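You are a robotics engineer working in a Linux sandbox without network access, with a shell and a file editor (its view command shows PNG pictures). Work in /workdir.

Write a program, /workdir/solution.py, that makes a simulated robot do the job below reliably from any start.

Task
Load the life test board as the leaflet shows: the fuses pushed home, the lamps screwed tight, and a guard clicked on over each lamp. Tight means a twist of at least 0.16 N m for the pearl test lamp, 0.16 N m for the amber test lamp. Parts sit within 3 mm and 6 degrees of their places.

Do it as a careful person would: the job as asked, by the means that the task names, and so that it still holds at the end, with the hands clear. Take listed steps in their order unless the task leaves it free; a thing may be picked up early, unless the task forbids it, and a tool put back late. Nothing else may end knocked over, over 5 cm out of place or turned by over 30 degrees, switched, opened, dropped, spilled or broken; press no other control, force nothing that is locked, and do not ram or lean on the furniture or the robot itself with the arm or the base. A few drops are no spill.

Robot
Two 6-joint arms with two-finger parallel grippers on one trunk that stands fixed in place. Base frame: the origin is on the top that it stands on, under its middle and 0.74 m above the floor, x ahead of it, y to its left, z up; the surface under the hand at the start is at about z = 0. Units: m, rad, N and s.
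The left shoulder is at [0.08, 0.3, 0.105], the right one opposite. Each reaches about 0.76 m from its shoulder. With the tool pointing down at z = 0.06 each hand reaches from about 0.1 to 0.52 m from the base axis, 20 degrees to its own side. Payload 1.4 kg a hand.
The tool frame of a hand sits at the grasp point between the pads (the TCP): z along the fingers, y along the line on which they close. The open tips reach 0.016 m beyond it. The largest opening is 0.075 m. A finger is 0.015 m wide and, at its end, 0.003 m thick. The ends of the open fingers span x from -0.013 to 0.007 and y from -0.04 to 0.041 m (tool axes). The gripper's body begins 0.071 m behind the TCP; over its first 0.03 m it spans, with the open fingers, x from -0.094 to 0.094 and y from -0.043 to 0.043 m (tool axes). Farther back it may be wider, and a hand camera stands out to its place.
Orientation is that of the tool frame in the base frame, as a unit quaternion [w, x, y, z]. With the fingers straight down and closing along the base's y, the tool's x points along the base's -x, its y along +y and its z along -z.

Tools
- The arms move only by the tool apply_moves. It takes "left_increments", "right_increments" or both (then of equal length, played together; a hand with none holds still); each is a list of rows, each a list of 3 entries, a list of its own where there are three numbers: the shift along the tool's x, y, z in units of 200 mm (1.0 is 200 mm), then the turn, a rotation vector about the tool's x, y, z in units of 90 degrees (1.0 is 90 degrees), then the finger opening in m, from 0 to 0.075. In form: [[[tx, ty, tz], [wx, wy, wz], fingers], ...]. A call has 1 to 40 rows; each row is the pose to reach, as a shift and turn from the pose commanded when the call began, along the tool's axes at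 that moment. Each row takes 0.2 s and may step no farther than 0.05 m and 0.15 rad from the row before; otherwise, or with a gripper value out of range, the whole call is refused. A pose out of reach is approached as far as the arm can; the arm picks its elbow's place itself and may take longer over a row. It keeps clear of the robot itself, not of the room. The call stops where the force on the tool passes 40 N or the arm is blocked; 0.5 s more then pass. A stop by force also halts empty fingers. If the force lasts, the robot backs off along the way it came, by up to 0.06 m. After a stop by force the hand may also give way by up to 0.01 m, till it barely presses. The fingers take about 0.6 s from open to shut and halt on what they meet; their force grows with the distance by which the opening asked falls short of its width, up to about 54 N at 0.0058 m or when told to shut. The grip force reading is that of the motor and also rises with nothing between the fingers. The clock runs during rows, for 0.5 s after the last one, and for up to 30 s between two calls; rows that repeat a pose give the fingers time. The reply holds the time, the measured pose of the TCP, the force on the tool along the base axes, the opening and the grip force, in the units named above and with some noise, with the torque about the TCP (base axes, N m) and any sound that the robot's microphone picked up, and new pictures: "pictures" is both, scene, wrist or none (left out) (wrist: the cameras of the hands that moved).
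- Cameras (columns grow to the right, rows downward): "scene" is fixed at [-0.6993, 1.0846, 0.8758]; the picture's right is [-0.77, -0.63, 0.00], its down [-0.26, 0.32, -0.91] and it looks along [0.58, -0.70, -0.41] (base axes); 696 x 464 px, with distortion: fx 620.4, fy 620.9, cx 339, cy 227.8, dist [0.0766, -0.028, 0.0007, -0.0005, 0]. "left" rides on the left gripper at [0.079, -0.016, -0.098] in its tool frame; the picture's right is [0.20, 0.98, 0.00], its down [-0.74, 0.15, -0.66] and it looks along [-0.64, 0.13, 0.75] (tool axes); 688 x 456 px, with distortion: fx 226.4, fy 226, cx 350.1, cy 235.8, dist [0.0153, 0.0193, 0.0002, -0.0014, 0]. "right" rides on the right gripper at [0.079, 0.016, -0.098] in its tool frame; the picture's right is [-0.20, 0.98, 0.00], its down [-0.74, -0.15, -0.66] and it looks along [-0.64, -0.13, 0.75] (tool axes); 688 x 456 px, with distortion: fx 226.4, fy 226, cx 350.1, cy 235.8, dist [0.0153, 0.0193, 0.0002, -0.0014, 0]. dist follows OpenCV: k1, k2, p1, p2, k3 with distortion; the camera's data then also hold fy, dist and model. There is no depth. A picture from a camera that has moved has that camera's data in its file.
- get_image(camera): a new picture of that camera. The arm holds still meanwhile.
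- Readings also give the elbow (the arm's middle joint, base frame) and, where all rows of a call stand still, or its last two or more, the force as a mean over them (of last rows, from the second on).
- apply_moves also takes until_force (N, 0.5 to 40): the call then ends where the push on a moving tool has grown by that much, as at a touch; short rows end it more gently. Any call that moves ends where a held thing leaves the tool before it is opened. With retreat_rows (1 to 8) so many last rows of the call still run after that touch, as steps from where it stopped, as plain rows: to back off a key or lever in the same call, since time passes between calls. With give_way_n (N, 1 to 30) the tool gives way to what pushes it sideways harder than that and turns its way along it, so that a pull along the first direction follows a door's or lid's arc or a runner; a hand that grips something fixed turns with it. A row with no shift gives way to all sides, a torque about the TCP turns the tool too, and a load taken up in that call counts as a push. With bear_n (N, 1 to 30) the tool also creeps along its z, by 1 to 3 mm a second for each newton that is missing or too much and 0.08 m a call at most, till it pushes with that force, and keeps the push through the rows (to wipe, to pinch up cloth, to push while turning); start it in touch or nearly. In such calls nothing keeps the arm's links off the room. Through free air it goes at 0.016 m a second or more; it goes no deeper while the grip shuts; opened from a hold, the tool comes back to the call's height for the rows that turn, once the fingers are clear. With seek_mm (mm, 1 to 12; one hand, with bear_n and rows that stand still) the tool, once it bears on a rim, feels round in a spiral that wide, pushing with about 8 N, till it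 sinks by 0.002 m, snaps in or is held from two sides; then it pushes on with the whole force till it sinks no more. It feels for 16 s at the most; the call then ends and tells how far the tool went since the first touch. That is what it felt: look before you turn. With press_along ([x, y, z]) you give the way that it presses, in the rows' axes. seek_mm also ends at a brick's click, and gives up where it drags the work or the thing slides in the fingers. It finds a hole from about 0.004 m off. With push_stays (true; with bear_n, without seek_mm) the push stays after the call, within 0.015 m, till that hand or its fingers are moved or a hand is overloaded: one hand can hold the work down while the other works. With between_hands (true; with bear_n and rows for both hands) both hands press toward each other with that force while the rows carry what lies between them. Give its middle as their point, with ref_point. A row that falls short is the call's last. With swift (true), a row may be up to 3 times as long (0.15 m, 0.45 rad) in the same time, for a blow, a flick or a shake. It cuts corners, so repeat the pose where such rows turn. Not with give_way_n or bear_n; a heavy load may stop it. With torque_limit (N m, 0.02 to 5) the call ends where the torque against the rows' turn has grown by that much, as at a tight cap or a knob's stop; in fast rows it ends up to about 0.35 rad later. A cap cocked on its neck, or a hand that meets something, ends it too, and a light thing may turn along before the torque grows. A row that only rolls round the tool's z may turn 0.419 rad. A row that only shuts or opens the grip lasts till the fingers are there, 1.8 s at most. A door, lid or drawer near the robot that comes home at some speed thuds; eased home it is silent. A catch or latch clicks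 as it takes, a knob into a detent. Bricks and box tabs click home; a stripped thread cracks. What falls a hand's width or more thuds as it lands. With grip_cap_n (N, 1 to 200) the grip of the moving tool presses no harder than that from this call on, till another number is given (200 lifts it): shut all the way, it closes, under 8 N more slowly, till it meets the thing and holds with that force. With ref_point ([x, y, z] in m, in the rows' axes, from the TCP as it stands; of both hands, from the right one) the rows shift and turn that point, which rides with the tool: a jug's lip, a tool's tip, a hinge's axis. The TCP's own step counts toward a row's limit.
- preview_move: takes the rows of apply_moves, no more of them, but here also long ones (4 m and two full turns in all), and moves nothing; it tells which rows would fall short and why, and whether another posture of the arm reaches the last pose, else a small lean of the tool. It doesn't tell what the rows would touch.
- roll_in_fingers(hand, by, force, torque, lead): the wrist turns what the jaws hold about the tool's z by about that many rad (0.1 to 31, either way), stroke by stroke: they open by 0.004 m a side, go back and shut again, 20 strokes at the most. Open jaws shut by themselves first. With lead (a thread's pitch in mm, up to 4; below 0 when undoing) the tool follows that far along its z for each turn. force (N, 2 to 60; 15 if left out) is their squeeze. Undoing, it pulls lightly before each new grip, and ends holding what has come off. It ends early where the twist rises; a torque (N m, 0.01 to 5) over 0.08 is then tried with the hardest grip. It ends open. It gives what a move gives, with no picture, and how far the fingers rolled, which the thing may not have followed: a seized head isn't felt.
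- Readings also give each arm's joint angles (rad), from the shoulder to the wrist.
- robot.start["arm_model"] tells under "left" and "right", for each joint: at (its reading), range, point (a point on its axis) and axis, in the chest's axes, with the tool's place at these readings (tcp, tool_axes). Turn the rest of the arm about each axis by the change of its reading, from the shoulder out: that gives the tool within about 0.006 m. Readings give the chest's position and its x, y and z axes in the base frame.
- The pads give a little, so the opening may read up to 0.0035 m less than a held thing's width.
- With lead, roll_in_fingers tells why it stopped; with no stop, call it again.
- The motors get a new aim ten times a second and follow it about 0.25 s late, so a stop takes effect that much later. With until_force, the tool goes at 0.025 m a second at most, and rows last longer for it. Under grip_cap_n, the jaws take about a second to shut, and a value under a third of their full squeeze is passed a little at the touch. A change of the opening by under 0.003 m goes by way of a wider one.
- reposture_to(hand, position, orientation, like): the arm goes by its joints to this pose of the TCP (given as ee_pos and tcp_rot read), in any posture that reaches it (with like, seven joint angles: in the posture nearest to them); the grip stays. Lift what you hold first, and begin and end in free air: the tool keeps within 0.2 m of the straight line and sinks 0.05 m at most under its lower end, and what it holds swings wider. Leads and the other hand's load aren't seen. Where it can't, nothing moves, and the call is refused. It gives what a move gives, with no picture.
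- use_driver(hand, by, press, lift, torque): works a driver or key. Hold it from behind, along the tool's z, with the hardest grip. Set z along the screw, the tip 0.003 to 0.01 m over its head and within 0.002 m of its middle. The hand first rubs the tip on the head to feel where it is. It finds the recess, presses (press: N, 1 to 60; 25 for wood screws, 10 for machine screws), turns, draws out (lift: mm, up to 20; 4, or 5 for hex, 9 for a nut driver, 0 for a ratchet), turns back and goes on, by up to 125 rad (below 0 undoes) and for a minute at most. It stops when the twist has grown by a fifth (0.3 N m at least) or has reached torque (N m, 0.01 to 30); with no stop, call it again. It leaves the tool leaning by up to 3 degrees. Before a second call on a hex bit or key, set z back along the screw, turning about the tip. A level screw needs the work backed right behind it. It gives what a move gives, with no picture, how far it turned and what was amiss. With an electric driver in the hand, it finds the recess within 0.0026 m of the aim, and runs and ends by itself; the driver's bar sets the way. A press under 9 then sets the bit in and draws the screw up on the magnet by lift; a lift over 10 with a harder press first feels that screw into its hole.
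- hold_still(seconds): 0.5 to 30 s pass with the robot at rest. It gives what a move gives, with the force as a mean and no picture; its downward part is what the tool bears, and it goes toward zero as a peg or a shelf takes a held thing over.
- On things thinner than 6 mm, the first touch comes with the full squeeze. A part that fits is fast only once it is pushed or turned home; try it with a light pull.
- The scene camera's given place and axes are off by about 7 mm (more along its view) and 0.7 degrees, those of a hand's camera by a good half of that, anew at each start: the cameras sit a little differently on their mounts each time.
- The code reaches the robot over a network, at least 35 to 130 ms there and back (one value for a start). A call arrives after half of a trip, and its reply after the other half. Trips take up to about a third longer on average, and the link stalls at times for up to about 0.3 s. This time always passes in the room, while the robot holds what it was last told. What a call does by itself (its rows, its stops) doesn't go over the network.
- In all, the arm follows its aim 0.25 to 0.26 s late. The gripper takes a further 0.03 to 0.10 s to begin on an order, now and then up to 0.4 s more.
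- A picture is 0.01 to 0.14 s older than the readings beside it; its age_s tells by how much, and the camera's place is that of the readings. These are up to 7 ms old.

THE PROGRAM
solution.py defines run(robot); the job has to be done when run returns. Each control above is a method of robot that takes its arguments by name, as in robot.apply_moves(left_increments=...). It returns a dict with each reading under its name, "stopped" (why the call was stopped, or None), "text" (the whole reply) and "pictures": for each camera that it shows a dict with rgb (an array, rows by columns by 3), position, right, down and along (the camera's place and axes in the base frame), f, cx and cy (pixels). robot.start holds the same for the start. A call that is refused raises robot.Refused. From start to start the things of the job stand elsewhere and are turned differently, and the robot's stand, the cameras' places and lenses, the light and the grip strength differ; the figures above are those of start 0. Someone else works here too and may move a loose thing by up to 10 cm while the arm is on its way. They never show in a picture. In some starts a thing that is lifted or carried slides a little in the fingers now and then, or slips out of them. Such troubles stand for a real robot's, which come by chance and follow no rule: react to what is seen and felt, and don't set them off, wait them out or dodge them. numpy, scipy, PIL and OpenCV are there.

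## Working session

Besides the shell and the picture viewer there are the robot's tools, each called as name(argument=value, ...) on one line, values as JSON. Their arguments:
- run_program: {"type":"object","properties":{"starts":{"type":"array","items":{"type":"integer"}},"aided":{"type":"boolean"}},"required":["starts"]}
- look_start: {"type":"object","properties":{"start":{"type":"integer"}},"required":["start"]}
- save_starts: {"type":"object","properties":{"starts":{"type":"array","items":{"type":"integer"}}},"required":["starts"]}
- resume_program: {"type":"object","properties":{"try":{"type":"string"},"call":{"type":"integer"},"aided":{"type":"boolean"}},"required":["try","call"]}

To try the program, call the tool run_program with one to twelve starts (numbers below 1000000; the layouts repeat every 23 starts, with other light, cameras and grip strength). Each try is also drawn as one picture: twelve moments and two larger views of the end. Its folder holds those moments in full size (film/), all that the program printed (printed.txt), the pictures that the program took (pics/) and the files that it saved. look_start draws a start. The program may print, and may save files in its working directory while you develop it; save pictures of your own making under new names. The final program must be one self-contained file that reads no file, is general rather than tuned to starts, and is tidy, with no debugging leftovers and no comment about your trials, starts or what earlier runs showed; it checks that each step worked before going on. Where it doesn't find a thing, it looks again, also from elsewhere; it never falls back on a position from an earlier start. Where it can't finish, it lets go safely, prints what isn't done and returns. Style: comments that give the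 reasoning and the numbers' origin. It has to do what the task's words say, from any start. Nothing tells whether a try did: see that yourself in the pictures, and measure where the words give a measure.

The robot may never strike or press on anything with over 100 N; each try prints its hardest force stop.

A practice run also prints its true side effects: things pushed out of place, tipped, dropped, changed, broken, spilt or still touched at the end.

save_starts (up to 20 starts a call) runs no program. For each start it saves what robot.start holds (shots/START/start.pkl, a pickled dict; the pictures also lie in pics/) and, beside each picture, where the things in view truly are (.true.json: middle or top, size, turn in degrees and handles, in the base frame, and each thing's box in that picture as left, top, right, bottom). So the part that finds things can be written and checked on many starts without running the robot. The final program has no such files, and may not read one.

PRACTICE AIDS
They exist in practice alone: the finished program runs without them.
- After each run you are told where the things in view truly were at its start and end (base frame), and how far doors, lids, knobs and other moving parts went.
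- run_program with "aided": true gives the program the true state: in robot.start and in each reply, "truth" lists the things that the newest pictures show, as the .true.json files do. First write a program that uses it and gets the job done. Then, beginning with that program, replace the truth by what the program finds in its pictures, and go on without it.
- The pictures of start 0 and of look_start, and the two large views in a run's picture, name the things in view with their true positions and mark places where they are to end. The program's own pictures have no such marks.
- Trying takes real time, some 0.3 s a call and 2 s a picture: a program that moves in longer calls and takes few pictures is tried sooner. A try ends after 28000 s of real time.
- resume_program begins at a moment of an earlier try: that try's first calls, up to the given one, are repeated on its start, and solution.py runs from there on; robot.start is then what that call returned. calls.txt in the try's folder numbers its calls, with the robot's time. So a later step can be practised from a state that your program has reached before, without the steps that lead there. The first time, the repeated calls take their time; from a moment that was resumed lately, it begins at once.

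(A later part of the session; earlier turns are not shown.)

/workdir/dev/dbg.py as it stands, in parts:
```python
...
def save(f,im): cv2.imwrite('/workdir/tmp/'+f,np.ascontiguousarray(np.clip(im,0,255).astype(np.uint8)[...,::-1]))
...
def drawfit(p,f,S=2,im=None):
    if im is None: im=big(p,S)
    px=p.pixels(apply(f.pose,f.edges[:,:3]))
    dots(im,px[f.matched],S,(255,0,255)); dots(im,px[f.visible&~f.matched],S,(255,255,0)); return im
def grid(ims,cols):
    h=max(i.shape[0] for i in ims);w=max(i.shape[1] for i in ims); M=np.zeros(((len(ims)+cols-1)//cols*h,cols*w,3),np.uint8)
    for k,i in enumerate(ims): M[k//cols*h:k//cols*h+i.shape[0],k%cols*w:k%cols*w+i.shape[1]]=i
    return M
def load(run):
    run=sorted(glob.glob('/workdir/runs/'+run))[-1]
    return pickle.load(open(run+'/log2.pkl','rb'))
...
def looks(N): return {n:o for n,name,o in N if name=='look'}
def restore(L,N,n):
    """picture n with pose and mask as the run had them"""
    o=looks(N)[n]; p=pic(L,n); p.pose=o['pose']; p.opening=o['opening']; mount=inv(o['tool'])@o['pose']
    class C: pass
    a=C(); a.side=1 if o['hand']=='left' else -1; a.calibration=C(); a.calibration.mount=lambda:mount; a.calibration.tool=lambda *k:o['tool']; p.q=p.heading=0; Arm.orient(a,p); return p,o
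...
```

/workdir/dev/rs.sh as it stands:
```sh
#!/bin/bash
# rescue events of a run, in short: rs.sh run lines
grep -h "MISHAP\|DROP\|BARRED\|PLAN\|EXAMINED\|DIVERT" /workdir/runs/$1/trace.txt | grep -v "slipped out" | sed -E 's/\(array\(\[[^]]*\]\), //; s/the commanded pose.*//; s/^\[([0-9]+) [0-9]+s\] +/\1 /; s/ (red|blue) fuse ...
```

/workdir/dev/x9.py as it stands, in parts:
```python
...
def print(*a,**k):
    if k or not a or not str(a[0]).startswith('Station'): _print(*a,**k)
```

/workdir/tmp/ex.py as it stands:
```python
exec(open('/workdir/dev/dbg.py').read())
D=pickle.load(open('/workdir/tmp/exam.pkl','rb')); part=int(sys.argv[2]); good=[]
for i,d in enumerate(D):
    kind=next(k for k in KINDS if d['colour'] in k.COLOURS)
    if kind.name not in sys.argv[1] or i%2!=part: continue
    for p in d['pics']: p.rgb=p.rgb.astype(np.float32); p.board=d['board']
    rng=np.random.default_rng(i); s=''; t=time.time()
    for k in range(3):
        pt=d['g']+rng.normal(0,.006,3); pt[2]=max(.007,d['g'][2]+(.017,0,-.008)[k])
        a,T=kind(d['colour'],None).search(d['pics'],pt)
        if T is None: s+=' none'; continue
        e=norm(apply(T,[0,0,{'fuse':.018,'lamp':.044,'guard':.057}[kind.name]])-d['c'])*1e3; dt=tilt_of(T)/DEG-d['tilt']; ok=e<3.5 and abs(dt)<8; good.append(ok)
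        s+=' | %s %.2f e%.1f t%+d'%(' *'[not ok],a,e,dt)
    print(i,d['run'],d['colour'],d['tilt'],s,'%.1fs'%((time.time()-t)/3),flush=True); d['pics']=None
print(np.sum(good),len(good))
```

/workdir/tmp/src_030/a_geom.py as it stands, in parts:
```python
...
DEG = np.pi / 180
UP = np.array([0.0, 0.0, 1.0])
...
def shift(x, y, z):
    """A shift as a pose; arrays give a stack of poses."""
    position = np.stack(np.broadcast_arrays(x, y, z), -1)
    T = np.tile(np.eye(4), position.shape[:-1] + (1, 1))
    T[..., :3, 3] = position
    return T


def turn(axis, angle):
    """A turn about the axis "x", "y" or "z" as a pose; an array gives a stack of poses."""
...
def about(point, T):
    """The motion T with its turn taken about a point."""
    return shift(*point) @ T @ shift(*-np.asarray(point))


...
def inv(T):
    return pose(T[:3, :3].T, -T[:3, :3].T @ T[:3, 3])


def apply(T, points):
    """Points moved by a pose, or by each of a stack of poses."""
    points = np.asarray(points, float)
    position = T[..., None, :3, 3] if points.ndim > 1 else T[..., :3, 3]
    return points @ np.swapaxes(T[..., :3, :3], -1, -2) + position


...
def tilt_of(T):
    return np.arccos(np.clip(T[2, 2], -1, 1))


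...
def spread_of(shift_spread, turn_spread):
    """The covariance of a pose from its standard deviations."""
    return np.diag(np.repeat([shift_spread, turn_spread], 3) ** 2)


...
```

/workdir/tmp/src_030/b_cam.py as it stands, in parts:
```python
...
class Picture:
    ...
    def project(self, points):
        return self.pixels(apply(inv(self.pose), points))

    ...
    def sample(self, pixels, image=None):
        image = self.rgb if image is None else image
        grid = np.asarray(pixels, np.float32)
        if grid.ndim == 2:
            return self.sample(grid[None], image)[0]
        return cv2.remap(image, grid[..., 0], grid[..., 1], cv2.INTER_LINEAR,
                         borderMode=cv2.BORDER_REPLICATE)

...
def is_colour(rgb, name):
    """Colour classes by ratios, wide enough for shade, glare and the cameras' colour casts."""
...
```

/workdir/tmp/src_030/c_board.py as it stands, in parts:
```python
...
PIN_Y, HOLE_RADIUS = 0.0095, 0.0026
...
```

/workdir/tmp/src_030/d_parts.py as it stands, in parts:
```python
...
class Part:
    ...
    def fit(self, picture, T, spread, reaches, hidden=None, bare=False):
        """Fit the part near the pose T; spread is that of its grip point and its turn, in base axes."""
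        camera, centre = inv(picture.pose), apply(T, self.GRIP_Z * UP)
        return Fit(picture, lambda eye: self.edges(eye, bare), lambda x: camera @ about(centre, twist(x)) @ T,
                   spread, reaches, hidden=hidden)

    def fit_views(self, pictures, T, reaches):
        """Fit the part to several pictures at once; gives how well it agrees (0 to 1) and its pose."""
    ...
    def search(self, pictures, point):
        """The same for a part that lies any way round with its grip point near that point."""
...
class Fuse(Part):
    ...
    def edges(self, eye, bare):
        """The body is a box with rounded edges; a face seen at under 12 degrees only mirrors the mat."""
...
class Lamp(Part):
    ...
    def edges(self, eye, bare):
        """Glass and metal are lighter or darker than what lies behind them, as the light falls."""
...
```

run_program(starts=[114,109,113,92], aided=true)

```text
start 114: the program ran to its end; ended at 725 s after 407 calls; force stops 0; side effects: lt fuse2 is still touched; picture: runs/031_start114/film.png
truly, at the start (base frame, m): red fuse middle [0.195, 0.171, 0.023], turned -95.0 degrees; blue fuse middle [0.188, 0.076, 0.023], turned -95.0 degrees; red fuse middle [0.192, 0.123, 0.023], turned -95.0 degrees; red fuse middle [0.184, 0.028, 0.023], turned -95.0 degrees; blue fuse middle [0.199, 0.219, 0.023], turned -95.0 degrees; pearl test lamp middle [0.274, -0.226, 0.049], turned -72.0 degrees; pearl test lamp middle [0.333, -0.167, 0.049], turned -72.0 degrees; pearl test lamp middle [0.203, -0.25, 0.049], turned -72.0 degrees; amber test lamp middle [0.25, -0.154, 0.049], turned -72.0 degrees; wire guard middle [0.116, 0.476, 0.057], turned -108.0 degrees; wire guard middle [0.188, 0.352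, 0.057], turned -99.0 degrees; wire guard middle [0.277, 0.54, 0.057], turned -53.0 degrees; wire guard middle [0.297, 0.437, 0.057], turned -111.0 degrees; wire guard middle [0.398, 0.491, 0.057], turned -88.0 degrees; leaflet middle [0.57, 0.201, 0.133], turned -81.0 degrees; lamp holding block middle [0.262, -0.19, 0.012], turned -72.0 degrees
truly, at the end (base frame, m): red fuse middle [0.195, 0.171, 0.023], turned -95.0 degrees; red fuse middle [0.259, 0.308, 0.063], turned 89.0 degrees; blue fuse middle [0.199, 0.219, 0.023], turned -95.0 degrees; pearl test lamp middle [0.274, -0.226, 0.049], turned -72.0 degrees; amber test lamp middle [0.179, -0.178, 0.049], turned -72.0 degrees; pearl test lamp middle [0.203, -0.25, 0.049], turned -72.0 degrees; amber test lamp middle [0.25, -0.154, 0.049], turned -72.0 degrees; wire guard middle [0.116, 0.476, 0.057], turned -108.0 degrees; wire guard middle [0.188, 0.352, 0.057], turned -99.0 degrees; wire guard middle [0.277, 0.54, 0.057], turned -53.0 degrees; wire guard middle [0.215, 0.488, 0.057], turned -111.0 degrees; wire guard middle [0.398, 0.491, 0.057], turned -88.0 degrees; fuse holding strip middle [0.192, 0.123, 0.009], turned -95.0 degrees; leaflet middle [0.57, 0.201, 0.133], turned -81.0 degrees
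1:

start 109: the program ran to its end; ended at 567 s after 325 calls; force stops 0; side effects: none; picture: runs/031_start109/film.png
truly, at the start (base frame, m): red fuse middle [0.184, -0.01, 0.023], turned -85.0 degrees; blue fuse middle [0.192, -0.106, 0.023], turned -85.0 degrees; red fuse middle [0.188, -0.058, 0.023], turned -85.0 degrees; red fuse middle [0.195, -0.154, 0.023], turned -85.0 degrees; blue fuse middle [0.18, 0.038, 0.023], turned -85.0 degrees; pearl test lamp middle [0.387, -0.349, 0.049], turned -75.0 degrees; amber test lamp middle [0.295, -0.295, 0.049], turned -75.0 degrees; pearl test lamp middle [0.45, -0.293, 0.049], turned -75.0 degrees; pearl test lamp middle [0.315, -0.368, 0.049], turned -75.0 degrees; amber test lamp middle [0.368, -0.275, 0.049], turned -75.0 degrees; wire guard middle [0.147, 0.389, 0.057], turned -111.0 degrees; wire guard middle [0.129, 0.154, 0.057], turned -84.0 degrees; wire guard middle [0.251, 0.398, 0.057], turned -115.0 degrees; wire guard middle [0.216, 0.257, 0.057], turned -120.0 degrees; wire guard middle [0.355, 0.33, 0.057], turned -91.0 degrees; lamp holding block middle [0.378, -0.312, 0.012], turned -75.0 degrees
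truly, at the end (base frame, m): red fuse middle [0.264, 0.16, 0.042], turned 90.0 degrees; blue fuse middle [0.264, -0.16, 0.042], turned -90.0 degrees; red fuse middle [0.188, -0.058, 0.023], turned -85.0 degrees; red fuse middle [0.195, -0.154, 0.023], turned -85.0 degrees; blue fuse middle [0.21, 0.063, 0.007], turned 5.0 degrees; pearl test lamp middle [0.387, -0.349, 0.049], turned -75.0 degrees; amber test lamp middle [0.295, -0.295, 0.049], turned -75.0 degrees; pearl test lamp middle [0.45, -0.293, 0.049], turned -75.0 degrees; pearl test lamp middle [0.315, -0.368, 0.049], turned -75.0 degrees; amber test lamp middle [0.368, -0.275, 0.049], turned -75.0 degrees; wire guard middle [0.147, 0.389, 0.057], turned -111.0 degrees; wire guard middle [0.129, 0.154, 0.057], turned -84.0 degrees; wire guard middle [0.251, 0.398, 0.057], turned -115.0 degrees; wire guard middle [0.216, 0.257, 0.057], turned -120.0 degrees; wire guard middle [0.355, 0.33, 0.057], turned -91.0 degrees; fuse holding strip middle [0.188, -0.058, 0.009], turned -85.0 degrees
5:done 1:done 2:+fallen

start 113: the program ran to its end; ended at 555 s after 309 calls; force stops 0; side effects: lt fuse2 is still touched; picture: runs/031_start113/film.png
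truly, at the start (base frame, m): red fuse middle [0.189, 0.24, 0.023], turned -100.0 degrees; blue fuse middle [0.172, 0.146, 0.023], turned -100.0 degrees; red fuse middle [0.181, 0.193, 0.023], turned -100.0 degrees; red fuse middle [0.164, 0.098, 0.023], turned -100.0 degrees; blue fuse middle [0.198, 0.287, 0.023], turned -100.0 degrees; pearl test lamp middle [0.239, -0.216, 0.049], turned -101.0 degrees; amber test lamp middle [0.18, -0.127, 0.049], turned -101.0 degrees; pearl test lamp middle [0.32, -0.193, 0.049], turned -101.0 degrees; pearl test lamp middle [0.166, -0.202, 0.049], turned -101.0 degrees; amber test lamp middle [0.254, -0.141, 0.049], turned -101.0 degrees; wire guard middle [0.099, 0.442, 0.057], turned -63.0 degrees; wire guard middle [0.33, 0.56, 0.057], turned -101.0 degrees; wire guard middle [0.302, 0.437, 0.057], turned -82.0 degrees; wire guard middle [0.396, 0.422, 0.057], turned -74.0 degrees; leaflet middle [0.572, 0.206, 0.133], turned -90.0 degrees; lamp holding block middle [0.247, -0.179, 0.012], turned -101.0 degrees
truly, at the end (base frame, m): red fuse middle [0.189, 0.24, 0.023], turned -100.0 degrees; blue fuse middle [0.172, 0.146, 0.023], turned -100.0 degrees; red fuse middle [0.264, 0.146, 0.054], turned -89.0 degrees; red fuse middle [0.264, 0.07, 0.042], turned -90.0 degrees; blue fuse middle [0.198, 0.287, 0.023], turned -100.0 degrees; pearl test lamp middle [0.239, -0.216, 0.049], turned -101.0 degrees; amber test lamp middle [0.18, -0.127, 0.049], turned -101.0 degrees; pearl test lamp middle [0.32, -0.193, 0.049], turned -101.0 degrees; pearl test lamp middle [0.166, -0.202, 0.049], turned -101.0 degrees; amber test lamp middle [0.254, -0.141, 0.049], turned -101.0 degrees; wire guard middle [0.099, 0.442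, 0.057], turned -63.0 degrees; wire guard middle [0.33, 0.56, 0.057], turned -101.0 degrees; wire guard middle [0.302, 0.437, 0.057], turned -82.0 degrees; wire guard middle [0.396, 0.422, 0.057], turned -74.0 degrees; fuse holding strip middle [0.181, 0.193, 0.009], turned -100.0 degrees; leaflet middle [0.572, 0.206, 0.133], turned -90.0 degrees
4:done 1:+fallen

start 92: the program ran to its end; ended at 484 s after 262 calls; force stops 0; side effects: lt fuse2 is still touched; picture: runs/031_start92/film.png
truly, at the start (base frame, m): red fuse middle [0.187, -0.103, 0.023], turned -86.0 degrees; blue fuse middle [0.193, -0.199, 0.023], turned -86.0 degrees; red fuse middle [0.19, -0.151, 0.023], turned -86.0 degrees; red fuse middle [0.197, -0.247, 0.023], turned -86.0 degrees; blue fuse middle [0.184, -0.056, 0.023], turned -86.0 degrees; pearl test lamp middle [0.395, -0.558, 0.049], turned -78.0 degrees; amber test lamp middle [0.306, -0.499, 0.049], turned -78.0 degrees; pearl test lamp middle [0.461, -0.505, 0.049], turned -78.0 degrees; pearl test lamp middle [0.322, -0.573, 0.049], turned -78.0 degrees; amber test lamp middle [0.379, -0.483, 0.049], turned -78.0 degrees; wire guard middle [0.113, 0.084, 0.057], turned -99.0 degrees; wire guard middle [0.208, 0.101, 0.057], turned -67.0 degrees; wire guard middle [0.21, 0.205, 0.057], turned -88.0 degrees; wire guard middle [0.414, 0.091, 0.057], turned -108.0 degrees; small parts crate middle [0.62, 0.28, 0.045], turned -91.0 degrees; lamp holding block middle [0.387, -0.521, 0.012], turned -78.0 degrees
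truly, at the end (base frame, m): red fuse middle [0.187, -0.103, 0.023], turned -86.0 degrees; blue fuse middle [0.193, -0.199, 0.023], turned -86.0 degrees; red fuse middle [0.265, -0.119, 0.06], turned -91.0 degrees; red fuse middle [0.197, -0.247, 0.023], turned -86.0 degrees; blue fuse middle [0.184, -0.056, 0.023], turned -86.0 degrees; pearl test lamp middle [0.395, -0.558, 0.049], turned -78.0 degrees; amber test lamp middle [0.306, -0.499, 0.049], turned -78.0 degrees; pearl test lamp middle [0.461, -0.505, 0.049], turned -78.0 degrees; pearl test lamp middle [0.322, -0.573, 0.049], turned -78.0 degrees; amber test lamp middle [0.379, -0.483, 0.049], turned -78.0 degrees; wire guard middle [0.113, 0.084, 0.057], turned -99.0 degrees; wire guard middle [0.208, 0.101, 0.057], turned -67.0 degrees; wire guard middle [0.21, 0.205, 0.057], turned -88.0 degrees; wire guard middle [0.298, 0.085, 0.057], turned -107.0 degrees; wire guard middle [0.414, 0.091, 0.057], turned -108.0 degrees; fuse holding strip middle [0.19, -0.151, 0.009], turned -86.0 degrees
4:+fallen
```

```bash
cd /workdir && for s in 114 109 113 92; do echo "== $s"; dev/rs.sh 031_start$s 34; done
```

```text
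== 114
26 PLAN 1 left yaw 0 tilt 0 to 0 [274 297.3] cost 18 |45 DROP [272 297 86.3]|77 EX 0.91 [0.287, 0.312, 0.041] tilt 140/38.6|77 PLAN 1 left yaw 180 tilt -36 to 3 [260 57.7] cost 13 |100 PLAN 1 left yaw 0 tilt -10 to 0 [274 297.3] cost 8 |176 ! did not go in|246 ! did not go in|314 ! did not go in|316 DIVERT 1 [270 217 24 ]|329 PLAN 1 left yaw 0 tilt 0 to 0 [274 297.3] cost 9 |407 ! did not go in
== 109
26 PLAN 5 right yaw 0 tilt 0 to 4 [ 272 -155.9] cost 11 |44 DROP [ 271 -155 85.5]|76 EX 0.97 [0.227, -0.13, 0.018] tilt 7/9.0|76 PLAN 5 right yaw 0 tilt 12 to 4 [ 272 -155.9] cost 4 |99 PLAN 5 right yaw 0 tilt -10 to 4 [ 272 -155.9] cost -4 |122 PLAN 1 left yaw -90 tilt 0 to 0 [259 163.8] cost 19 |145 DROP [260 166 83.8]|177 EX 0.82 [0.193, 0.112, 0.007] tilt 90/93.9|177 PLAN 1 left yaw 180 tilt -80 to None [289 470.9] lying cost 35 |202 PLAN 1 left yaw 0 tilt 52 to 1 [262 83.8] cost 9 |226 PLAN 1 left yaw 0 tilt 0 to 0 [259 163.8] cost 10 |250 PLAN 2 left yaw -90 tilt 0 to 1 [262 83.8] cost 7 |270 DROP [262 84 85.3]|302 EX 0 [0.21, 0.063, 0.007] tilt 90/88.0|302 MISHAP no is known that a hand can bring|325 MISHAP no is known that a hand can bring
== 113
26 PLAN 4 left yaw -90 tilt 0 to 3 [264 71.6] cost 18 |46 DROP [264 72 85.7]|78 EX 0.79 [0.163, 0.098, 0.023] tilt 0/2.9|78 PLAN 4 left yaw 0 tilt 0 to 3 [264 71.6] cost 12 |101 PLAN 1 left yaw 0 tilt -10 to 0 [265 311.6] cost 12 |121 DROP [261 308 83.3]|153 EX 0.86 [0.216, 0.196, 0.009] tilt 71/66.8|153 PLAN 1 left yaw 0 tilt 90 to None [ 93 580.] lying cost 37 |178 PLAN 1 left yaw 0 tilt 52 to 2 [264 151.6] cost 9 |227 ! left hand does not get to its place|228 ! lies too awkwardly in the hand|229 ! lies too awkwardly in the hand|230 DIVERT None [169 560 7 ]|242 PLAN 1 left yaw 0 tilt 58 to 2 [264 151.6] cost 10 |309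 ! did not go in
== 92
26 PLAN 4 right yaw 0 tilt 0 to 3 [ 259 -283.7] cost 19 |45 DROP [ 255 -280 82.4]|77 EX 0 [0.278, -0.162, 0.029] tilt 90/90.1|77 PLAN 4 right yaw 180 tilt -70 to None [ 207 -560.] lying cost 45 |95 ! right hand does not get to its place|102 EX 0.73 [0.278, -0.162, 0.029] tilt 90/57.2|102 PLAN 4 left yaw 90 tilt 12 to 0 [261 -43.7] cost 12 |119 ! left hand does not get to its place|128 EX 0.73 [0.278, -0.162, 0.029] tilt 90/89.1|128 PLAN 4 right yaw 180 tilt -70 to None [ 207 -560.] lying cost 46 |161 PLAN 4 right yaw 0 tilt 52 to 1 [ 260 -123.7] cost 9 |228 ! did not go in|262 ! right hand does not get to its place
```

```bash
cd /workdir && awk -F'[][ ]' '$2>=96 && $2<=150' runs/031_start114/trace.txt | grep -v "preview\|settle" | cut -c1-190 | head -50
```

```text
[96 197s]    touched 2.584458790856902 [ 0.  -0.5  3. ]
[100 201s]    board left (381, 0.96) [-0.4  0.7 -0.4] [ 0.1 -0.   0.1]
[100 201s]    locate red fuse 22 1.0 [0.4 1.3 4.3] [-0.  -0.  -0.9] TRUE [0.266, 0.071, 0.054] err [-1.7  0.3 -7.7] tilt 180/0.0 yaw 179/-0.9
[100 201s] PLAN 1 left red fuse [261.  59.] yaw 0 tilt -10 to 0 [274.8 297.3]  cost 8.7 
[103 208s]    board left (425, 0.97) [ 1.7 -0.6 -0.3] [-0.2 -0.2 -0.1]
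[103 208s]    locate red fuse 34 1.0 [-0.1 -0.8 -0.5] [ 0.  -0.1 -0.3] TRUE [0.266, 0.071, 0.054] err [-1.8 -0.5 -8.2] tilt 180/0.1 yaw 179/-1.3
[106 213s]    board left (368, 0.96) [ 0.8  1.  -0.6] [-0.  -0.   0.2]
[106 213s]    locate red fuse 33 0.97 [ 0.2  0.5 -1.7] [ 0.1 -0.1  0.3] TRUE [0.266, 0.071, 0.054] err [-1.5 -0.  -9.9] tilt 180/0.1 yaw 179/-0.9
[111 219s]    gripped 0.0291 [ 0.4  0.3 -0.9] [ 4. -2.  2.]
[112 221s]    lifted 0.4876258431269747 0.014426290463560865 0.0291 [ 0.6  0.  -2.3]
[115 225s]    board left (261, 0.97) [1.  0.2 0.1] [ 0.  -0.1  0.3]
[115 225s]    hold red fuse 22 0.92 [-0.5 -0.4  0.4] [-0.  -0.9  0. ] TRUE [0.264, 0.308, 0.078] err [ -0.2  -0.3 -10.4] tilt 180/0.8 yaw 179/-0.4
[117 227s]    board left (229, 0.95) [ 0.2 -0.4 -0.2] [ 0.  -0.  -0.1]
[117 227s]    hold red fuse 22 0.92 [-0.5 -0.4  0.3] [-0.1 -0.1  0. ] TRUE [0.263, 0.308, 0.068] err [ -1.    0.7 -10.1] tilt 179/0.7 yaw 179/-0.1
[120 232s]    lowered [-1.6 -1.   1.4] [0.  0.3 0.4] [0.6 0.2 4.1]
[121 235s]    pressed 1.2639896358194422 [1.3 0.7 7. ] 0
[122 239s]    pressed 1.1653397619238275 [2.7 0.  8.3] 0
[123 240s]    pulled 10.394420382875458 [-0.2  0.9 -0.7]
[125 241s]    board left (238, 0.96) [ 0.4 -0.2 -0.2] [ 0.1 -0.  -0. ]
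[125 241s]    hold red fuse 22 0.92 [-0.5 -0.4  0.3] [-0. -0.  0.] TRUE [0.265, 0.309, 0.067] err [ -1.    0.3 -10.2] tilt 180/0.2 yaw 180/0.3
[127 245s]    lowered [-2.3 -0.6  1.1] [0.  0.4 0.4] [ 0.2 -0.1  3.3]
[128 248s]    pressed 1.022867357662823 [ 1.3 -0.1  6.1] 0
[129 252s]    pressed 1.0065515284514195 [-0.1  0.4  6.6] 0
[130 253s]    pulled 10.099872284918783 [-0.6 -0.6 -1. ]
[132 255s]    board left (251, 0.96) [ 0.4 -0.4 -0.5] [ 0.1 -0.   0.1]
[132 255s]    hold red fuse 22 0.92 [-0.4 -0.3  0.3] [-0.  -0.4  0. ] TRUE [0.269, 0.31, 0.067] err [ -1.2   0.1 -10.5] tilt 179/0.7 yaw 179/-0.2
[134 258s]    lowered [-0.3 -0.7  0.8] [0.1 0.4 0.4] [ 1.7 -0.1  3.1]
[135 262s]    pressed 0.7801737598563084 [ 1.6 -0.1  7.2] 0
[136 265s]    pressed 0.7996842948154413 [ 0.6 -0.6  7.4] 0
[137 267s]    pulled 9.931519050342906 [-0.2 -0.3 -1.5]
[139 268s]    board left (233, 0.95) [ 0.3  0.6 -0.2] [ 0.  -0.   0.1]
[139 268s]    hold red fuse 22 0.92 [-0.5 -0.4  0.2] [-0.  0.  0.] TRUE [0.264, 0.31, 0.066] err [ -0.6  -0.4 -10.5] tilt 180/0.5 yaw 180/0.3
[142 274s]    lowered [-0.7 -0.2  1.3] [-0.   0.3  0. ] [0.9 0.7 2. ]
[143 277s]    pressed 1.0747745286402397 [ 0.5 -0.2  7.2] 0
[144 280s]    pressed 1.068120940568327 [ 2.7 -0.4  6.7] 0
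[145 282s]    pulled 11.075319032798234 [ 0.1  0.5 -1.3]
[147 283s]    board left (243, 0.95) [ 0.3 -1.   0.1] [-0.  -0.  -0.2]
[147 283s]    hold red fuse 22 0.92 [-0.4 -0.4  0.3] [-0.  -0.2  0. ] TRUE [0.266, 0.309, 0.068] err [ -1.    0.1 -11. ] tilt 180/0.3 yaw 179/-0.5
[150 288s]    lowered [-1.8 -0.5  1.2] [-0.1  0.1 -0.1] [ 0.8 -0.4  2.2]
```

```bash
cd /workdir && awk -F'[][ ]' '$2>=161 && $2<=200' runs/031_start92/trace.txt | grep -v "preview\|board" | cut -c1-170 | head -34; echo; awk -F'[][ ]' '$2>=178 && $2<=228' runs/031_start113/trace.txt | grep -v "preview\|board\|settle" | cut -c1-170 | head -24
```

```text
[161 328s]    locate red fuse 36 1.0 [-2.   3.7  3.8] [-0.5 -0.6 -1.2] TRUE [0.195, -0.553, 0.007] err [-0.5 -0.4  3.9] tilt 90/90.6 yaw 179/179.3
[161 328s] PLAN 4 right red fuse [ 205.  -556.9] yaw 0 tilt 52 to 1 [ 260.4 -123.7]  cost 9.1 
[164 335s]    locate red fuse 38 1.0 [ 1.  -0.8  1.3] [ 0.3 -0.9  0. ] TRUE [0.195, -0.553, 0.007] err [ 0.4 -1.2  5.3] tilt 90/91.5 yaw 179/179.3
[165 337s]       settle [-0.5  0.8 -0.3] [ 0.3  0.1 -0.3] [  8.1  15.   13.1 -12.5 -11.3   8.2]
[167 339s]    locate red fuse 35 0.92 [ 0.8 -0.1  0. ] [ 0.7  0.8 -0.3] TRUE [0.195, -0.553, 0.007] err [ 1.2 -1.3  5.2] tilt 90/90.7 yaw 179/179.0
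[167 339s]       settle [-2.1  2.2 -0.7] [ 0.1 -0.8 -0.3] [  6.3  10.9  11.9 -15.6 -10.7   6.3]
[168 340s]       settle [-1.8  1.9 -0.5] [ 0.1 -0.8 -0.5] [ 12.2   9.2   4.9 -20.2 -14.5  17. ]
[169 342s]       settle [-1.4  0.7  0.1] [ 0.4 -0.8 -0.9] [ 13.7   5.8   6.3 -26.8 -16.7   8.6]
[170 343s]       settle [ 1.6  1.9 -0.4] [ 0.2 -0.8 -0.2] [  6.4   3.5   1.3 -19.9  -9.9   5.7]
[171 345s]       settle [1.1 1.  0.3] [ 0.1 -0.7 -0.3] [  5.6 -22.    2.5 -15.5  22.1  16.9]
[174 348s]    gripped 0.029 [ 0.6 -0.3  0.1] [-2.  0.  1.]
[175 350s]    lifted -1.3436269490468797 -0.6808913295287162 0.029 [ 0.3  0.4 -1.9]
[178 360s]    slid? 16 0.48 6.8 | 25 0.86 20.5
[178 360s]    hold red fuse 25 0.86 [-4.1 -0.4  4.3] [  0.2 -11.8  -0.2] TRUE [0.266, -0.122, 0.068] err [ 6.  -0.8 -0. ] tilt 1/11.1 yaw 1/-0.0
[180 362s]    hold red fuse 22 0.88 [ 0.1 -0.2  0.3] [ 0.  -0.6 -0. ] TRUE [0.257, -0.118, 0.057] err [ 6.1 -1.2 -0.8] tilt 10/1.3 yaw 1/0.2
[180 362s]       settle [-0.6  0.6 -0.8] [-0.4 -1.2  0.2] [-10.7  10.5 -16.5  12.2 -19.6 -14.1]
[181 363s]       settle [-1.   0.2 -1.7] [-0.5 -0.8  0.1] [-5.4  3.  -8.3  4.2 -5.9 -7.7]
[182 365s]       settle [-0.5 -0.1 -1.3] [-0.5 -0.8 -0.1] [ -7.3 -19.4  -4.    1.5  -4.1  -6.4]
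[183 366s]       settle [-0.3 -0.  -1.1] [-0.5 -0.8 -0.1] [ -3.8 -21.2  -1.2   0.6  -2.2  -3.2]
[184 368s]    lowered [ 1.9  1.  10.3] [-0.6 -1.2  0.8] [-5.9 -1.1 11.6]
[185 370s]    touched 10.30021836480283 [-4.8 -1.  12.1]
[187 372s]    slid? 21 0.72 15.0 | 22 0.67 12.9
[187 372s]    hold red fuse 21 0.72 [ 0.1 -0.2  0.2] [ 0.  -0.5 -0. ] TRUE [0.257, -0.12, 0.058] err [ 6.2 -1.3 -1.3] tilt 11/0.3 yaw 1/-0.1
[187 372s]       settle [-1.  -1.3 -0.3] [-0.1  0.3 -0.1] [ -4.6 -11.3 -15.4   9.8 -10.3  10. ]
[188 374s]       settle [-0.8 -1.4 -0.2] [-0.1  0.3 -0.2] [ -2.2  -6.7 -13.    5.1  -6.4  11.4]
[189 375s]       settle [-0.4 -0.5  0.7] [ 0.1  0.2 -0.3] [ -4.2  -4.8 -12.9   2.1  -6.3  11.7]
[190 377s]    lowered [ 1.2 -0.5 10. ] [-0.5 -0.6  0.1] [-4.5 -0.7 10.5]
[191 380s]    touched 9.602539430653586 [-4.8 -2.4 10.8]
[193 381s]    slid? 23 0.79 18.1 | 22 0.76 16.5
[193 381s]    hold red fuse 23 0.79 [ 0.1 -0.3  0.1] [-0.  -0.5 -0. ] TRUE [0.26, -0.118, 0.058] err [ 6.2 -0.8 -0.8] tilt 12/0.6 yaw 1/0.1
[193 381s]       settle [0.4 1.4 0.2] [-0.1 -0.5  0.1] [ -7.5 -12.8 -14.7  16.3 -14.8   8.2]
[194 383s]       settle [0.4 1.2 0.2] [-0.2 -0.4  0.3] [ -2.5  -9.   -7.   12.3  -6.3 -11.5]
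[195 385s]       settle [-0.2  0.5 -0.1] [-0.4 -0.3  0.4] [ -1.9  -4.2  -5.3  11.8  -2.8 -11.1]
[196 387s]    lowered [-1.3 -1.6  9.9] [-0.3 -0.3  0.3] [-4.9 -1.4 13.6]

[178 348s]    locate red fuse 41 0.98 [-1.1 -0.7  3.8] [0.6 0.1 1.5] TRUE [0.108, 0.576, 0.007] err [-1.7  0.5  3.8] tilt 90/90.1 yaw 2/1.9
[178 348s] PLAN 1 left red fuse [ 91.9 578.6] yaw 0 tilt 52 to 2 [264.9 151.6]  cost 9.3 
[181 352s]    locate red fuse 38 1.0 [-0.9 -1.4  1. ] [0.6 0.2 0. ] TRUE [0.108, 0.576, 0.007] err [-2.5 -1.   4.9] tilt 90/90.3 yaw 2/1.9
[186 359s]    locate red fuse 34 0.89 [ 0.1  1.1 -0.1] [ 1.4 -0.6 -0. ] TRUE [0.108, 0.576, 0.007] err [-2.4  0.1  4.7] tilt 90/89.6 yaw 2/1.9
[191 366s]    gripped 0.0292 [-0.3 -0.3 -0.2] [-1. -4.  2.]
[192 368s]    lifted 0.6027951773141145 -0.23347705116071385 0.0292 [-0.4 -0.8 -2.1]
[195 375s]    hold red fuse 29 0.85 [-0.9 -0.5  0.6] [-0.  -0.3 -0. ] TRUE [0.264, 0.151, 0.066] err [-0.2 -0.   0. ] tilt 1/0.5 yaw -2/-0.1
[197 377s]    slid? 27 0.79 20.3 | 28 0.82 22.8
[197 377s]    hold red fuse 27 0.79 [-1.1 -0.5  0.5] [ 0.  -0.4 -0. ] TRUE [0.263, 0.153, 0.054] err [ 0.1 -0.4  0.3] tilt 2/0.6 yaw -2/-0.1
[200 382s]    lowered [3.2 0.3 6.2] [-0.4 -0.9  0.5] [-5.3  0.4  8.8]
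[201 385s]    touched 5.391708756474243 [-6.8  2.3 10.2]
[203 387s]    hold red fuse 28 0.82 [-1.  -0.5  0.2] [ 0.  -0.2 -0. ] TRUE [0.262, 0.152, 0.056] err [ 2.2  0.2 -0.7] tilt 4/0.6 yaw -1/0.1
[207 393s]    lowered [ 3.3 -1.1 10. ] [-0.1 -1.  -0.1] [-5.9  1.  11.6]
[208 396s]    touched 9.520795307536089 [-6.2  1.5  9.4]
[210 398s]    hold red fuse 30 0.88 [-1.  -0.4  0.2] [-0. -0.  0.] TRUE [0.263, 0.151, 0.057] err [ 2.1  0.1 -0.5] tilt 5/0.6 yaw -1/0.1
[213 403s]    lowered [ 3.8 -0.4  8.3] [ 0.1 -0.8 -0.2] [-6.3  0.8  8.4]
[214 405s]    touched 6.211221721763246 [-7.1  0.4  8.6]
[216 407s]    slid? 22 0.65 13.8 | 30 0.91 26.5
[216 407s]    hold red fuse 30 0.91 [-1.8 -0.2  2.8] [ 0.1 14.9 -0.2] TRUE [0.261, 0.153, 0.058] err [ 2.8 -0.4 -0.7] tilt 9/15.1 yaw 0/0.6
[227 422s] MISHAP the left hand does not get to its place
[228 424s] MISHAP the red fuse lies too awkwardly in the hand
```

```bash
cd /workdir && cat dev/dbg.py dev/rec.py | head -120; sed -n '/^class Fit/,/^def /p' src/b_cam.py
```

```text
import glob,pickle,time,sys,json,os
for _f in sorted(glob.glob('/workdir/src/[a-y]_*.py')): exec(compile(open(_f).read(),_f,'exec'))
np.set_printoptions(precision=4,suppress=True,linewidth=220)
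def save(f,im): cv2.imwrite('/workdir/tmp/'+f,np.ascontiguousarray(np.clip(im,0,255).astype(np.uint8)[...,::-1]))
def views(run,h):
    L=pickle.load(open('/workdir/runs/'+run+'/log.pkl','rb')); out=[]; last={}
    for n,(name,kw,r,cmd) in enumerate(L):
        last={**last,**r}
        if h in (r.get('pictures') or {}):
            c=Picture(r['pictures'][h]); c.r=last; c.n=n; c.q=np.array(last[h+'_joint angles'])[[0,1,3,4,5,6]]; c.cmd=cmd[h]; c.opening=last[h+'_grip_width']
            c.tool=pose(Rotation.from_quat(last[h+'_tcp_rot'],scalar_first=True).as_matrix(),last[h+'_ee_pos']); out.append(c)
    return out
def big(p,S=2): return cv2.resize(p.rgb,None,fx=S,fy=S,interpolation=cv2.INTER_CUBIC).clip(0,255).astype(np.uint8)
def dots(im,px,S=2,col=(255,0,255),r=16):
    for p in px:
        if np.abs(p).max()<3000: cv2.circle(im,tuple(np.round(((p+.5)*S-.5)*16).astype(int).tolist()),r,col,-1,cv2.LINE_AA,4)
    return im
def drawfit(p,f,S=2,im=None):
    if im is None: im=big(p,S)
    px=p.pixels(apply(f.pose,f.edges[:,:3]))
    dots(im,px[f.matched],S,(255,0,255)); dots(im,px[f.visible&~f.matched],S,(255,255,0)); return im
def grid(ims,cols):
    h=max(i.shape[0] for i in ims);w=max(i.shape[1] for i in ims); M=np.zeros(((len(ims)+cols-1)//cols*h,cols*w,3),np.uint8)
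    for k,i in enumerate(ims): M[k//cols*h:k//cols*h+i.shape[0],k%cols*w:k%cols*w+i.shape[1]]=i
    return M
def load(run):
    run=sorted(glob.glob('/workdir/runs/'+run))[-1]
    return pickle.load(open(run+'/log2.pkl','rb'))
def pic(L,n,cam=None):
    ps=L[n][2]['pictures']; p=ps[cam] if cam else list(ps.values())[0]
    return Picture({**p,'rgb':cv2.imdecode(p['rgb'],1)})
def note(*a): print(*a)
def keep(*a): pass
def truth(*a): return ''
def looks(N): return {n:o for n,name,o in N if name=='look'}
def restore(L,N,n):
    """picture n with pose and mask as the run had them"""
    o=looks(N)[n]; p=pic(L,n); p.pose=o['pose']; p.opening=o['opening']; mount=inv(o['tool'])@o['pose']
    class C: pass
    a=C(); a.side=1 if o['hand']=='left' else -1; a.calibration=C(); a.calibration.mount=lambda:mount; a.calibration.tool=lambda *k:o['tool']; p.q=p.heading=0; Arm.orient(a,p); return p,o
KIND={k.name:k for k in KINDS}
def T_of(r,h): return pose(Rotation.from_quat(r[h+'_tcp_rot'],scalar_first=True).as_matrix(),r[h+'_ee_pos'])
def moves(L):
    ch={h:Chain(L[0][2],h) for h in HANDS}; aim={}; q={h:ch[h].solve(T_of(L[0][2],h)) for h in HANDS}; out=[]
    for n,(name,kw,r) in enumerate(L):
        if name=='reposture_to':
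            h=kw['hand']; aim[h]=pose(Rotation.from_quat(kw['orientation'],scalar_first=True).as_matrix(),kw['position']); q[h]=ch[h].solve(T_of(r,h))
        elif name=='apply_moves':
            h='left' if 'left_increments' in kw else 'right'; rows=kw[h+'_increments']; a0=ch[h].solve(aim[h])
            aim[h]=aim[h]@pose(rot(np.array(rows[-1][1])*np.pi/2),np.array(rows[-1][0])*.2); q1=ch[h].solve(T_of(r,h))
            out.append(dict(n=n,h=h,rows=len(rows),a0=a0,a1=ch[h].solve(aim[h]),q0=q[h],q1=q1,F=np.array(r[h+'_ft_force']),stopped=r['stopped'],fingers=rows[-1][2],chain=ch[h])); q[h]=q1
    return out
class Replay:
    """a robot that gives back the replies of a run"""
    class Refused(Exception): pass
    def __init__(s,L): s.L=L; s.n=0; s.start=L[0][2]
    def __getattr__(s,name):
        def f(**kw):
            s.n+=1; assert s.L[s.n][0]==name,(s.n,name,s.L[s.n][0]); r=dict(s.L[s.n][2])
            if r.get('pictures'): r['pictures']={c:{**p,'rgb':cv2.imdecode(p['rgb'],1)} for c,p in r['pictures'].items()}
            return r
        return f
class Halt(Exception): pass
def replay(run,upto,exp=None,quiet=True):
    """the Job as it was when it made call number upto"""
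    L,N=load(run); R=Replay(L[:upto]); g=globals(); jobs=[]
    if exp: exec(open('/workdir/dev/'+exp).read(),g)
    init=Job.__init__
    def spy(s,r): jobs.append(s); init(s,r)
    Job.__init__=spy; n=g['note']
    if quiet: g['note']=lambda *a:None
    try: g['run'](R)
    except IndexError:
        if R.n<upto: raise
    finally: Job.__init__=init; g['note']=n
    return jobs[0]

import pickle as _pk, time as _tm, traceback as _tb
_LOG=[]; _TXT=open('trace.txt','w'); _NOTES=[]
np.set_printoptions(precision=1,suppress=True,linewidth=220)
def note(*a):
    print('[%d %.0fs]'%(len(_LOG)-1,_T[0]),*a,file=_TXT,flush=True)
def keep(name,obj,n=None):
    if name: _NOTES.append((n or len(_LOG)-1,name,obj))
    return len(_LOG)-1
_T=[0]
def truth(bench,part,T):
    tr=[t for t in _LOG[-1][2].get('truth') or [] if t['name'].endswith(part.name)]
    if not tr: return ''
    W=shift(.3,round(bench.board[1,3]*20)/20,0)@inv(bench.board)@T
    c=apply(W,[0,0,{'fuse':.018,'lamp':.044,'guard':.057}[part.name]])
    t=min(tr,key=lambda t:norm(c-t['centre']))
    return 'TRUE %s err %s tilt %d/%.1f yaw %d/%.1f'%(t['centre'],((c-t['centre'])*1e3).round(1),t['tilt'],tilt_of(W)/DEG,t['yaw']+90,yaw_of(W)/DEG)
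class _Rec:
    def __init__(s,r): s._r=r; s.start=r.start; s.Refused=r.Refused; _LOG.append(('start',{},_small(r.start)))
    def __getattr__(s,n):
        def f(**kw):
            r=getattr(s._r,n)(**kw); _LOG.append((n,kw,_small(r))); _T[0]=r.get('time_s',_T[0])
            ex={k:v for k,v in r.items() if not k.startswith(('left_','right_','chest','left joints allow','right joints allow')) and k not in('text','time_s','pictures','truth','taken') and v is not None}
            if ex: note('   <%s>'%n,ex)
            return r
        return f
def _small(r):
    r=dict(r)
    if r.get('pictures'): r['pictures']={c:{**p,'rgb':cv2.imencode('.png',np.asarray(p['rgb'],np.uint8))[1]} for c,p in r['pictures'].items()}
    return r
_run=run
def run(robot):
    try: _run(_Rec(robot))
    except Exception: note(_tb.format_exc()); print(_tb.format_exc()[-600:])
    finally: _pk.dump((_LOG,_NOTES),open('log2.pkl','wb'))
class Fit:
    """Fits the parameters x of a model's pose, place(x) in the camera's frame, to a picture.

    edges_of(eye) gives the model's edges as seen from that point of its own frame. spread is
    how far x is expected to lie from zero: standard deviations or a covariance matrix.
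    """

    def __init__(self, picture, edges_of, place, spread, reaches=(8, 5, 3, 2), start=None, hidden=None):
        spread = np.asarray(spread, float)
        prior = np.diag(spread ** -2.0) if spread.ndim == 1 else np.linalg.inv(spread)
        x = np.zeros(len(spread)) if start is None else np.array(start, float)
        information = prior
        for reach in reaches:
            edges = edges_of(inv(place(x))[:3, 3])
            _, found, at, normal = find_edges(picture, edges, place(x), reach, hidden)
            points, at, normal = edges[found, :3], at[found], normal[found]
            if len(points) < 4:
                break
            miss, J = jacobian(lambda v: ((picture.pixels(apply(place(v), points)) - at) * normal).sum(1), x)
            step = np.zeros(len(x))
            for width in np.array([1.0, 0.6, 0.4, 0.3, 0.25]) * reach:
                # Blur and glare move an edge by some 0.7 px; strays count less and less.
                weight = 1 / (1 + ((miss + J @ step) / width) ** 2) ** 2 / 0.7 ** 2
                information = J.T @ (J * weight[:, None]) + prior
                step = -np.linalg.solve(information, J.T @ (weight * miss) + prior @ x)
            x = x + step
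        self.x, self.pose, self.covariance = x, place(x), np.linalg.inv(information)
        self.information = information - prior
        self.edges = edges_of(inv(self.pose)[:3, 3])
        self.visible, found, at, normal = find_edges(picture, self.edges, self.pose, 2, hidden)
        miss = ((picture.pixels(apply(self.pose, self.edges[:, :3])) - at) * normal).sum(1)
        self.matched = found & (np.abs(miss) < 0.9)
        self.count = int(self.matched.sum())
        self.share = self.count / max(int(self.visible.sum()), 1)
        self.score = self.count * self.share - 0.5 * x @ prior @ x
```

```bash
cd /workdir/tmp && cat ex.sh; cat t_ex*.py 2>/dev/null | head -50; cat > t_f1.py <<'EOF'
exec(open('/workdir/dev/dbg.py').read())
L,N=load('031_start114'); ns=[n for n in looks(N) if 66<=n<=77]; print(ns)
ps=[restore(L,N,n)[0] for n in ns[-3:]]
o=looks(N)[ns[-1]]
B=o['board']; W=shift(.3,round(B[1,3]*20)/20,0)@inv(B)
c=apply(inv(W),np.array([0.287,0.312,0.041]))
f=Fuse('red',None); a,T=f.search(ps,c); print(a,tilt_of(T)/DEG)
ims=[]
for k in range(4):
    T1=T@about(0.0246*UP,turn('x',k*np.pi/2)); a1,T1=f.fit_views(ps,T1,(6,4,3,2))
    fits=[f.fit(p,T1,spread_of(.001,.01),[2],bare=True) for p in ps]
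    print(k,round(a1,2),round(tilt_of(T1)/DEG),[(x.count,len(x.edges),int((x.edges[:,2]<.0115).sum()),int(x.matched[x.edges[:,2]<.0115].sum())) for x in fits])
    if k in(0,2):
        for p,x in zip(ps,fits):
            u,v=(p.project(c[None])[0]*4).astype(int); ims.append(drawfit(p,x,4)[max(v-150,0):v+150,max(u-150,0):u+150])
save('m.png',grid(ims,3))
EOF
OMP_NUM_THREADS=1 python3 t_f1.py
```

```text
cd /workdir/tmp; export OMP_NUM_THREADS=1; python3 ex.py $1 0 > ex0.txt 2>&1 & python3 ex.py $1 1 > ex1.txt 2>&1; wait; cat ex0.txt ex1.txt | sort -n
exec(open('/workdir/dev/dbg.py').read())
L,N=load('023_start30')
lk=looks(N)
print([n for n in lk if 200<n<225])
ps=[restore(L,N,n)[0] for n in lk if 200<n<=223]
g=Guard('black',shift(.2685,.3571,0))
point=g.grip_point
around = point + 0.02 * np.vstack([np.eye(3), -np.eye(3)])
views = sorted((picture for picture in ps if apply(inv(picture.pose), point)[2] > 0.05
                        and picture.free(picture.project(around)).all()), key=lambda p: norm(p.pose[:3, 3] - point))[:3]
print([v.pose[:3,3] for v in views])
a,T=g.fit_views(views,g.pose,(6,4,3,2)); print(a,T[:3,3],tilt_of(T)/DEG)
ims=[]
for v in views:
    f=g.fit(v,T,spread_of(.001,.01),[2],bare=True); print(f.count,f.visible.sum(),len(f.edges),g.coloured(v,f.pose,f.edges)); ims.append(drawfit(v,f,1))
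save('m.png',grid(ims,2))
[66, 68, 70, 73, 75, 77]
0.9117647058823529 38.56939678485978
0 0.91 39 [(33, 34, 0, 0), (27, 34, 0, 0), (33, 34, 0, 0)]
1 0.42 77 [(22, 37, 3, 0), (12, 30, 10, 0), (12, 46, 12, 1)]
2 0.9 141 [(33, 34, 0, 0), (26, 34, 0, 0), (37, 38, 4, 4)]
3 0.35 107 [(13, 38, 4, 0), (10, 32, 12, 3), (18, 45, 11, 1)]
```

View /workdir/tmp/m.png

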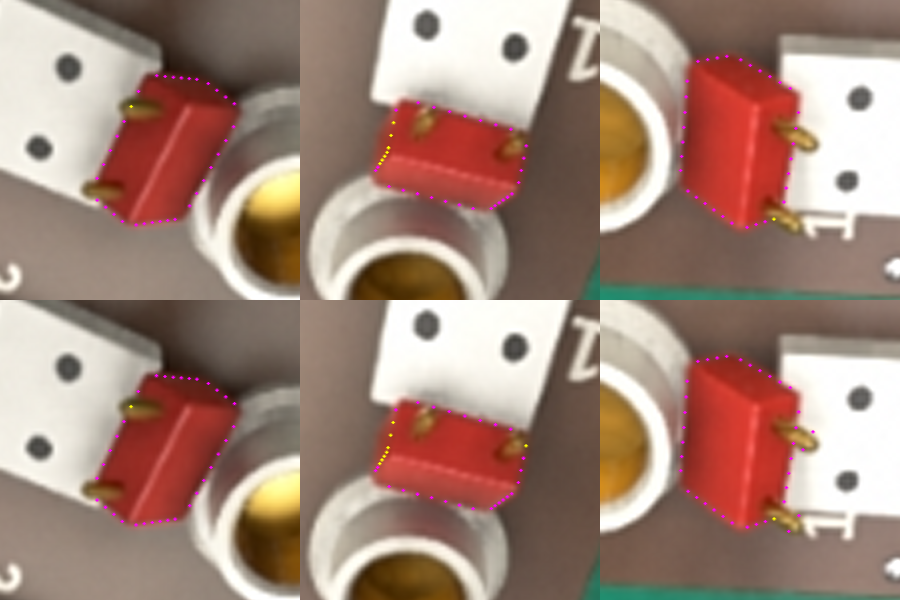

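```bash
cd /workdir/tmp && sed -n '/^def is_colour/,/^def [a-hj-z]/p' ../src/b_cam.py; cat ex.py; cat >> t_f1.py <<'EOF'
pins=np.array([[0,y,z] for y in (PIN_Y,-PIN_Y) for z in (.002,.005,.008)])
for k in (0,2):
    T1=T@about(0.0246*UP,turn('x',k*np.pi/2))
    for p in ps: s=p.sample(p.project(apply(T1,pins))); print(k,is_colour(s,'amber').mean().round(2),s.round().astype(int).tolist())
EOF
OMP_NUM_THREADS=1 python3 t_f1.py | tail -6
```

```text
def is_colour(rgb, name):
    """Colour classes by ratios, wide enough for shade, glare and the cameras' colour casts."""
    red, green, blue = np.moveaxis(rgb, -1, 0)
    if name == "red":
        return (red > np.minimum(1.8 * green + 10, green + 80)) & (blue > 0.6 * green)
    if name == "blue":
        return (blue > 1.2 * green + 8) & (blue > 1.4 * red + 8)
    if name == "amber":
        return (red > 1.12 * green + 5) & (green > 1.45 * blue + 5)
    if name == "pearl":
        return (rgb.min(-1) > 0.68 * rgb.max(-1)) & (green > 125)
    if name == "green":
        return (green > 1.3 * red + 15) & (green > blue)
    return (rgb.max(-1) < 110) & (np.abs(green - red) < 30)     # black


def top_view(picture, z, cell):
exec(open('/workdir/dev/dbg.py').read())
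D=pickle.load(open('/workdir/tmp/exam.pkl','rb')); part=int(sys.argv[2]); good=[]
for i,d in enumerate(D):
    kind=next(k for k in KINDS if d['colour'] in k.COLOURS)
    if kind.name not in sys.argv[1] or i%2!=part: continue
    for p in d['pics']: p.rgb=p.rgb.astype(np.float32); p.board=d['board']
    rng=np.random.default_rng(i); s=''; t=time.time()
    for k in range(3):
        pt=d['g']+rng.normal(0,.006,3); pt[2]=max(.007,d['g'][2]+(.017,0,-.008)[k])
        a,T=kind(d['colour'],None).search(d['pics'],pt)
        if T is None: s+=' none'; continue
        e=norm(apply(T,[0,0,{'fuse':.018,'lamp':.044,'guard':.057}[kind.name]])-d['c'])*1e3; dt=tilt_of(T)/DEG-d['tilt']; ok=e<3.5 and abs(dt)<8; good.append(ok)
        s+=' | %s %.2f e%.1f t%+d'%(' *'[not ok],a,e,dt)
    print(i,d['run'],d['colour'],d['tilt'],s,'%.1fs'%((time.time()-t)/3),flush=True); d['pics']=None
print(np.sum(good),len(good))
0 0.0 [[113, 46, 38], [134, 47, 40], [147, 51, 42], [119, 51, 43], [134, 48, 40], [146, 49, 41]]
0 0.0 [[203, 82, 71], [206, 81, 70], [208, 81, 70], [172, 71, 62], [176, 70, 61], [180, 69, 60]]
0 0.0 [[190, 176, 163], [159, 92, 81], [170, 51, 40], [148, 121, 113], [119, 67, 60], [135, 43, 35]]
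2 1.0 [[133, 100, 58], [137, 97, 49], [130, 85, 41], [132, 110, 72], [136, 102, 57], [136, 92, 47]]
2 1.0 [[152, 104, 55], [152, 91, 45], [148, 76, 38], [162, 118, 64], [162, 114, 59], [152, 99, 50]]
2 1.0 [[198, 170, 107], [191, 154, 87], [173, 128, 71], [191, 158, 98], [189, 148, 76], [154, 106, 47]]
```

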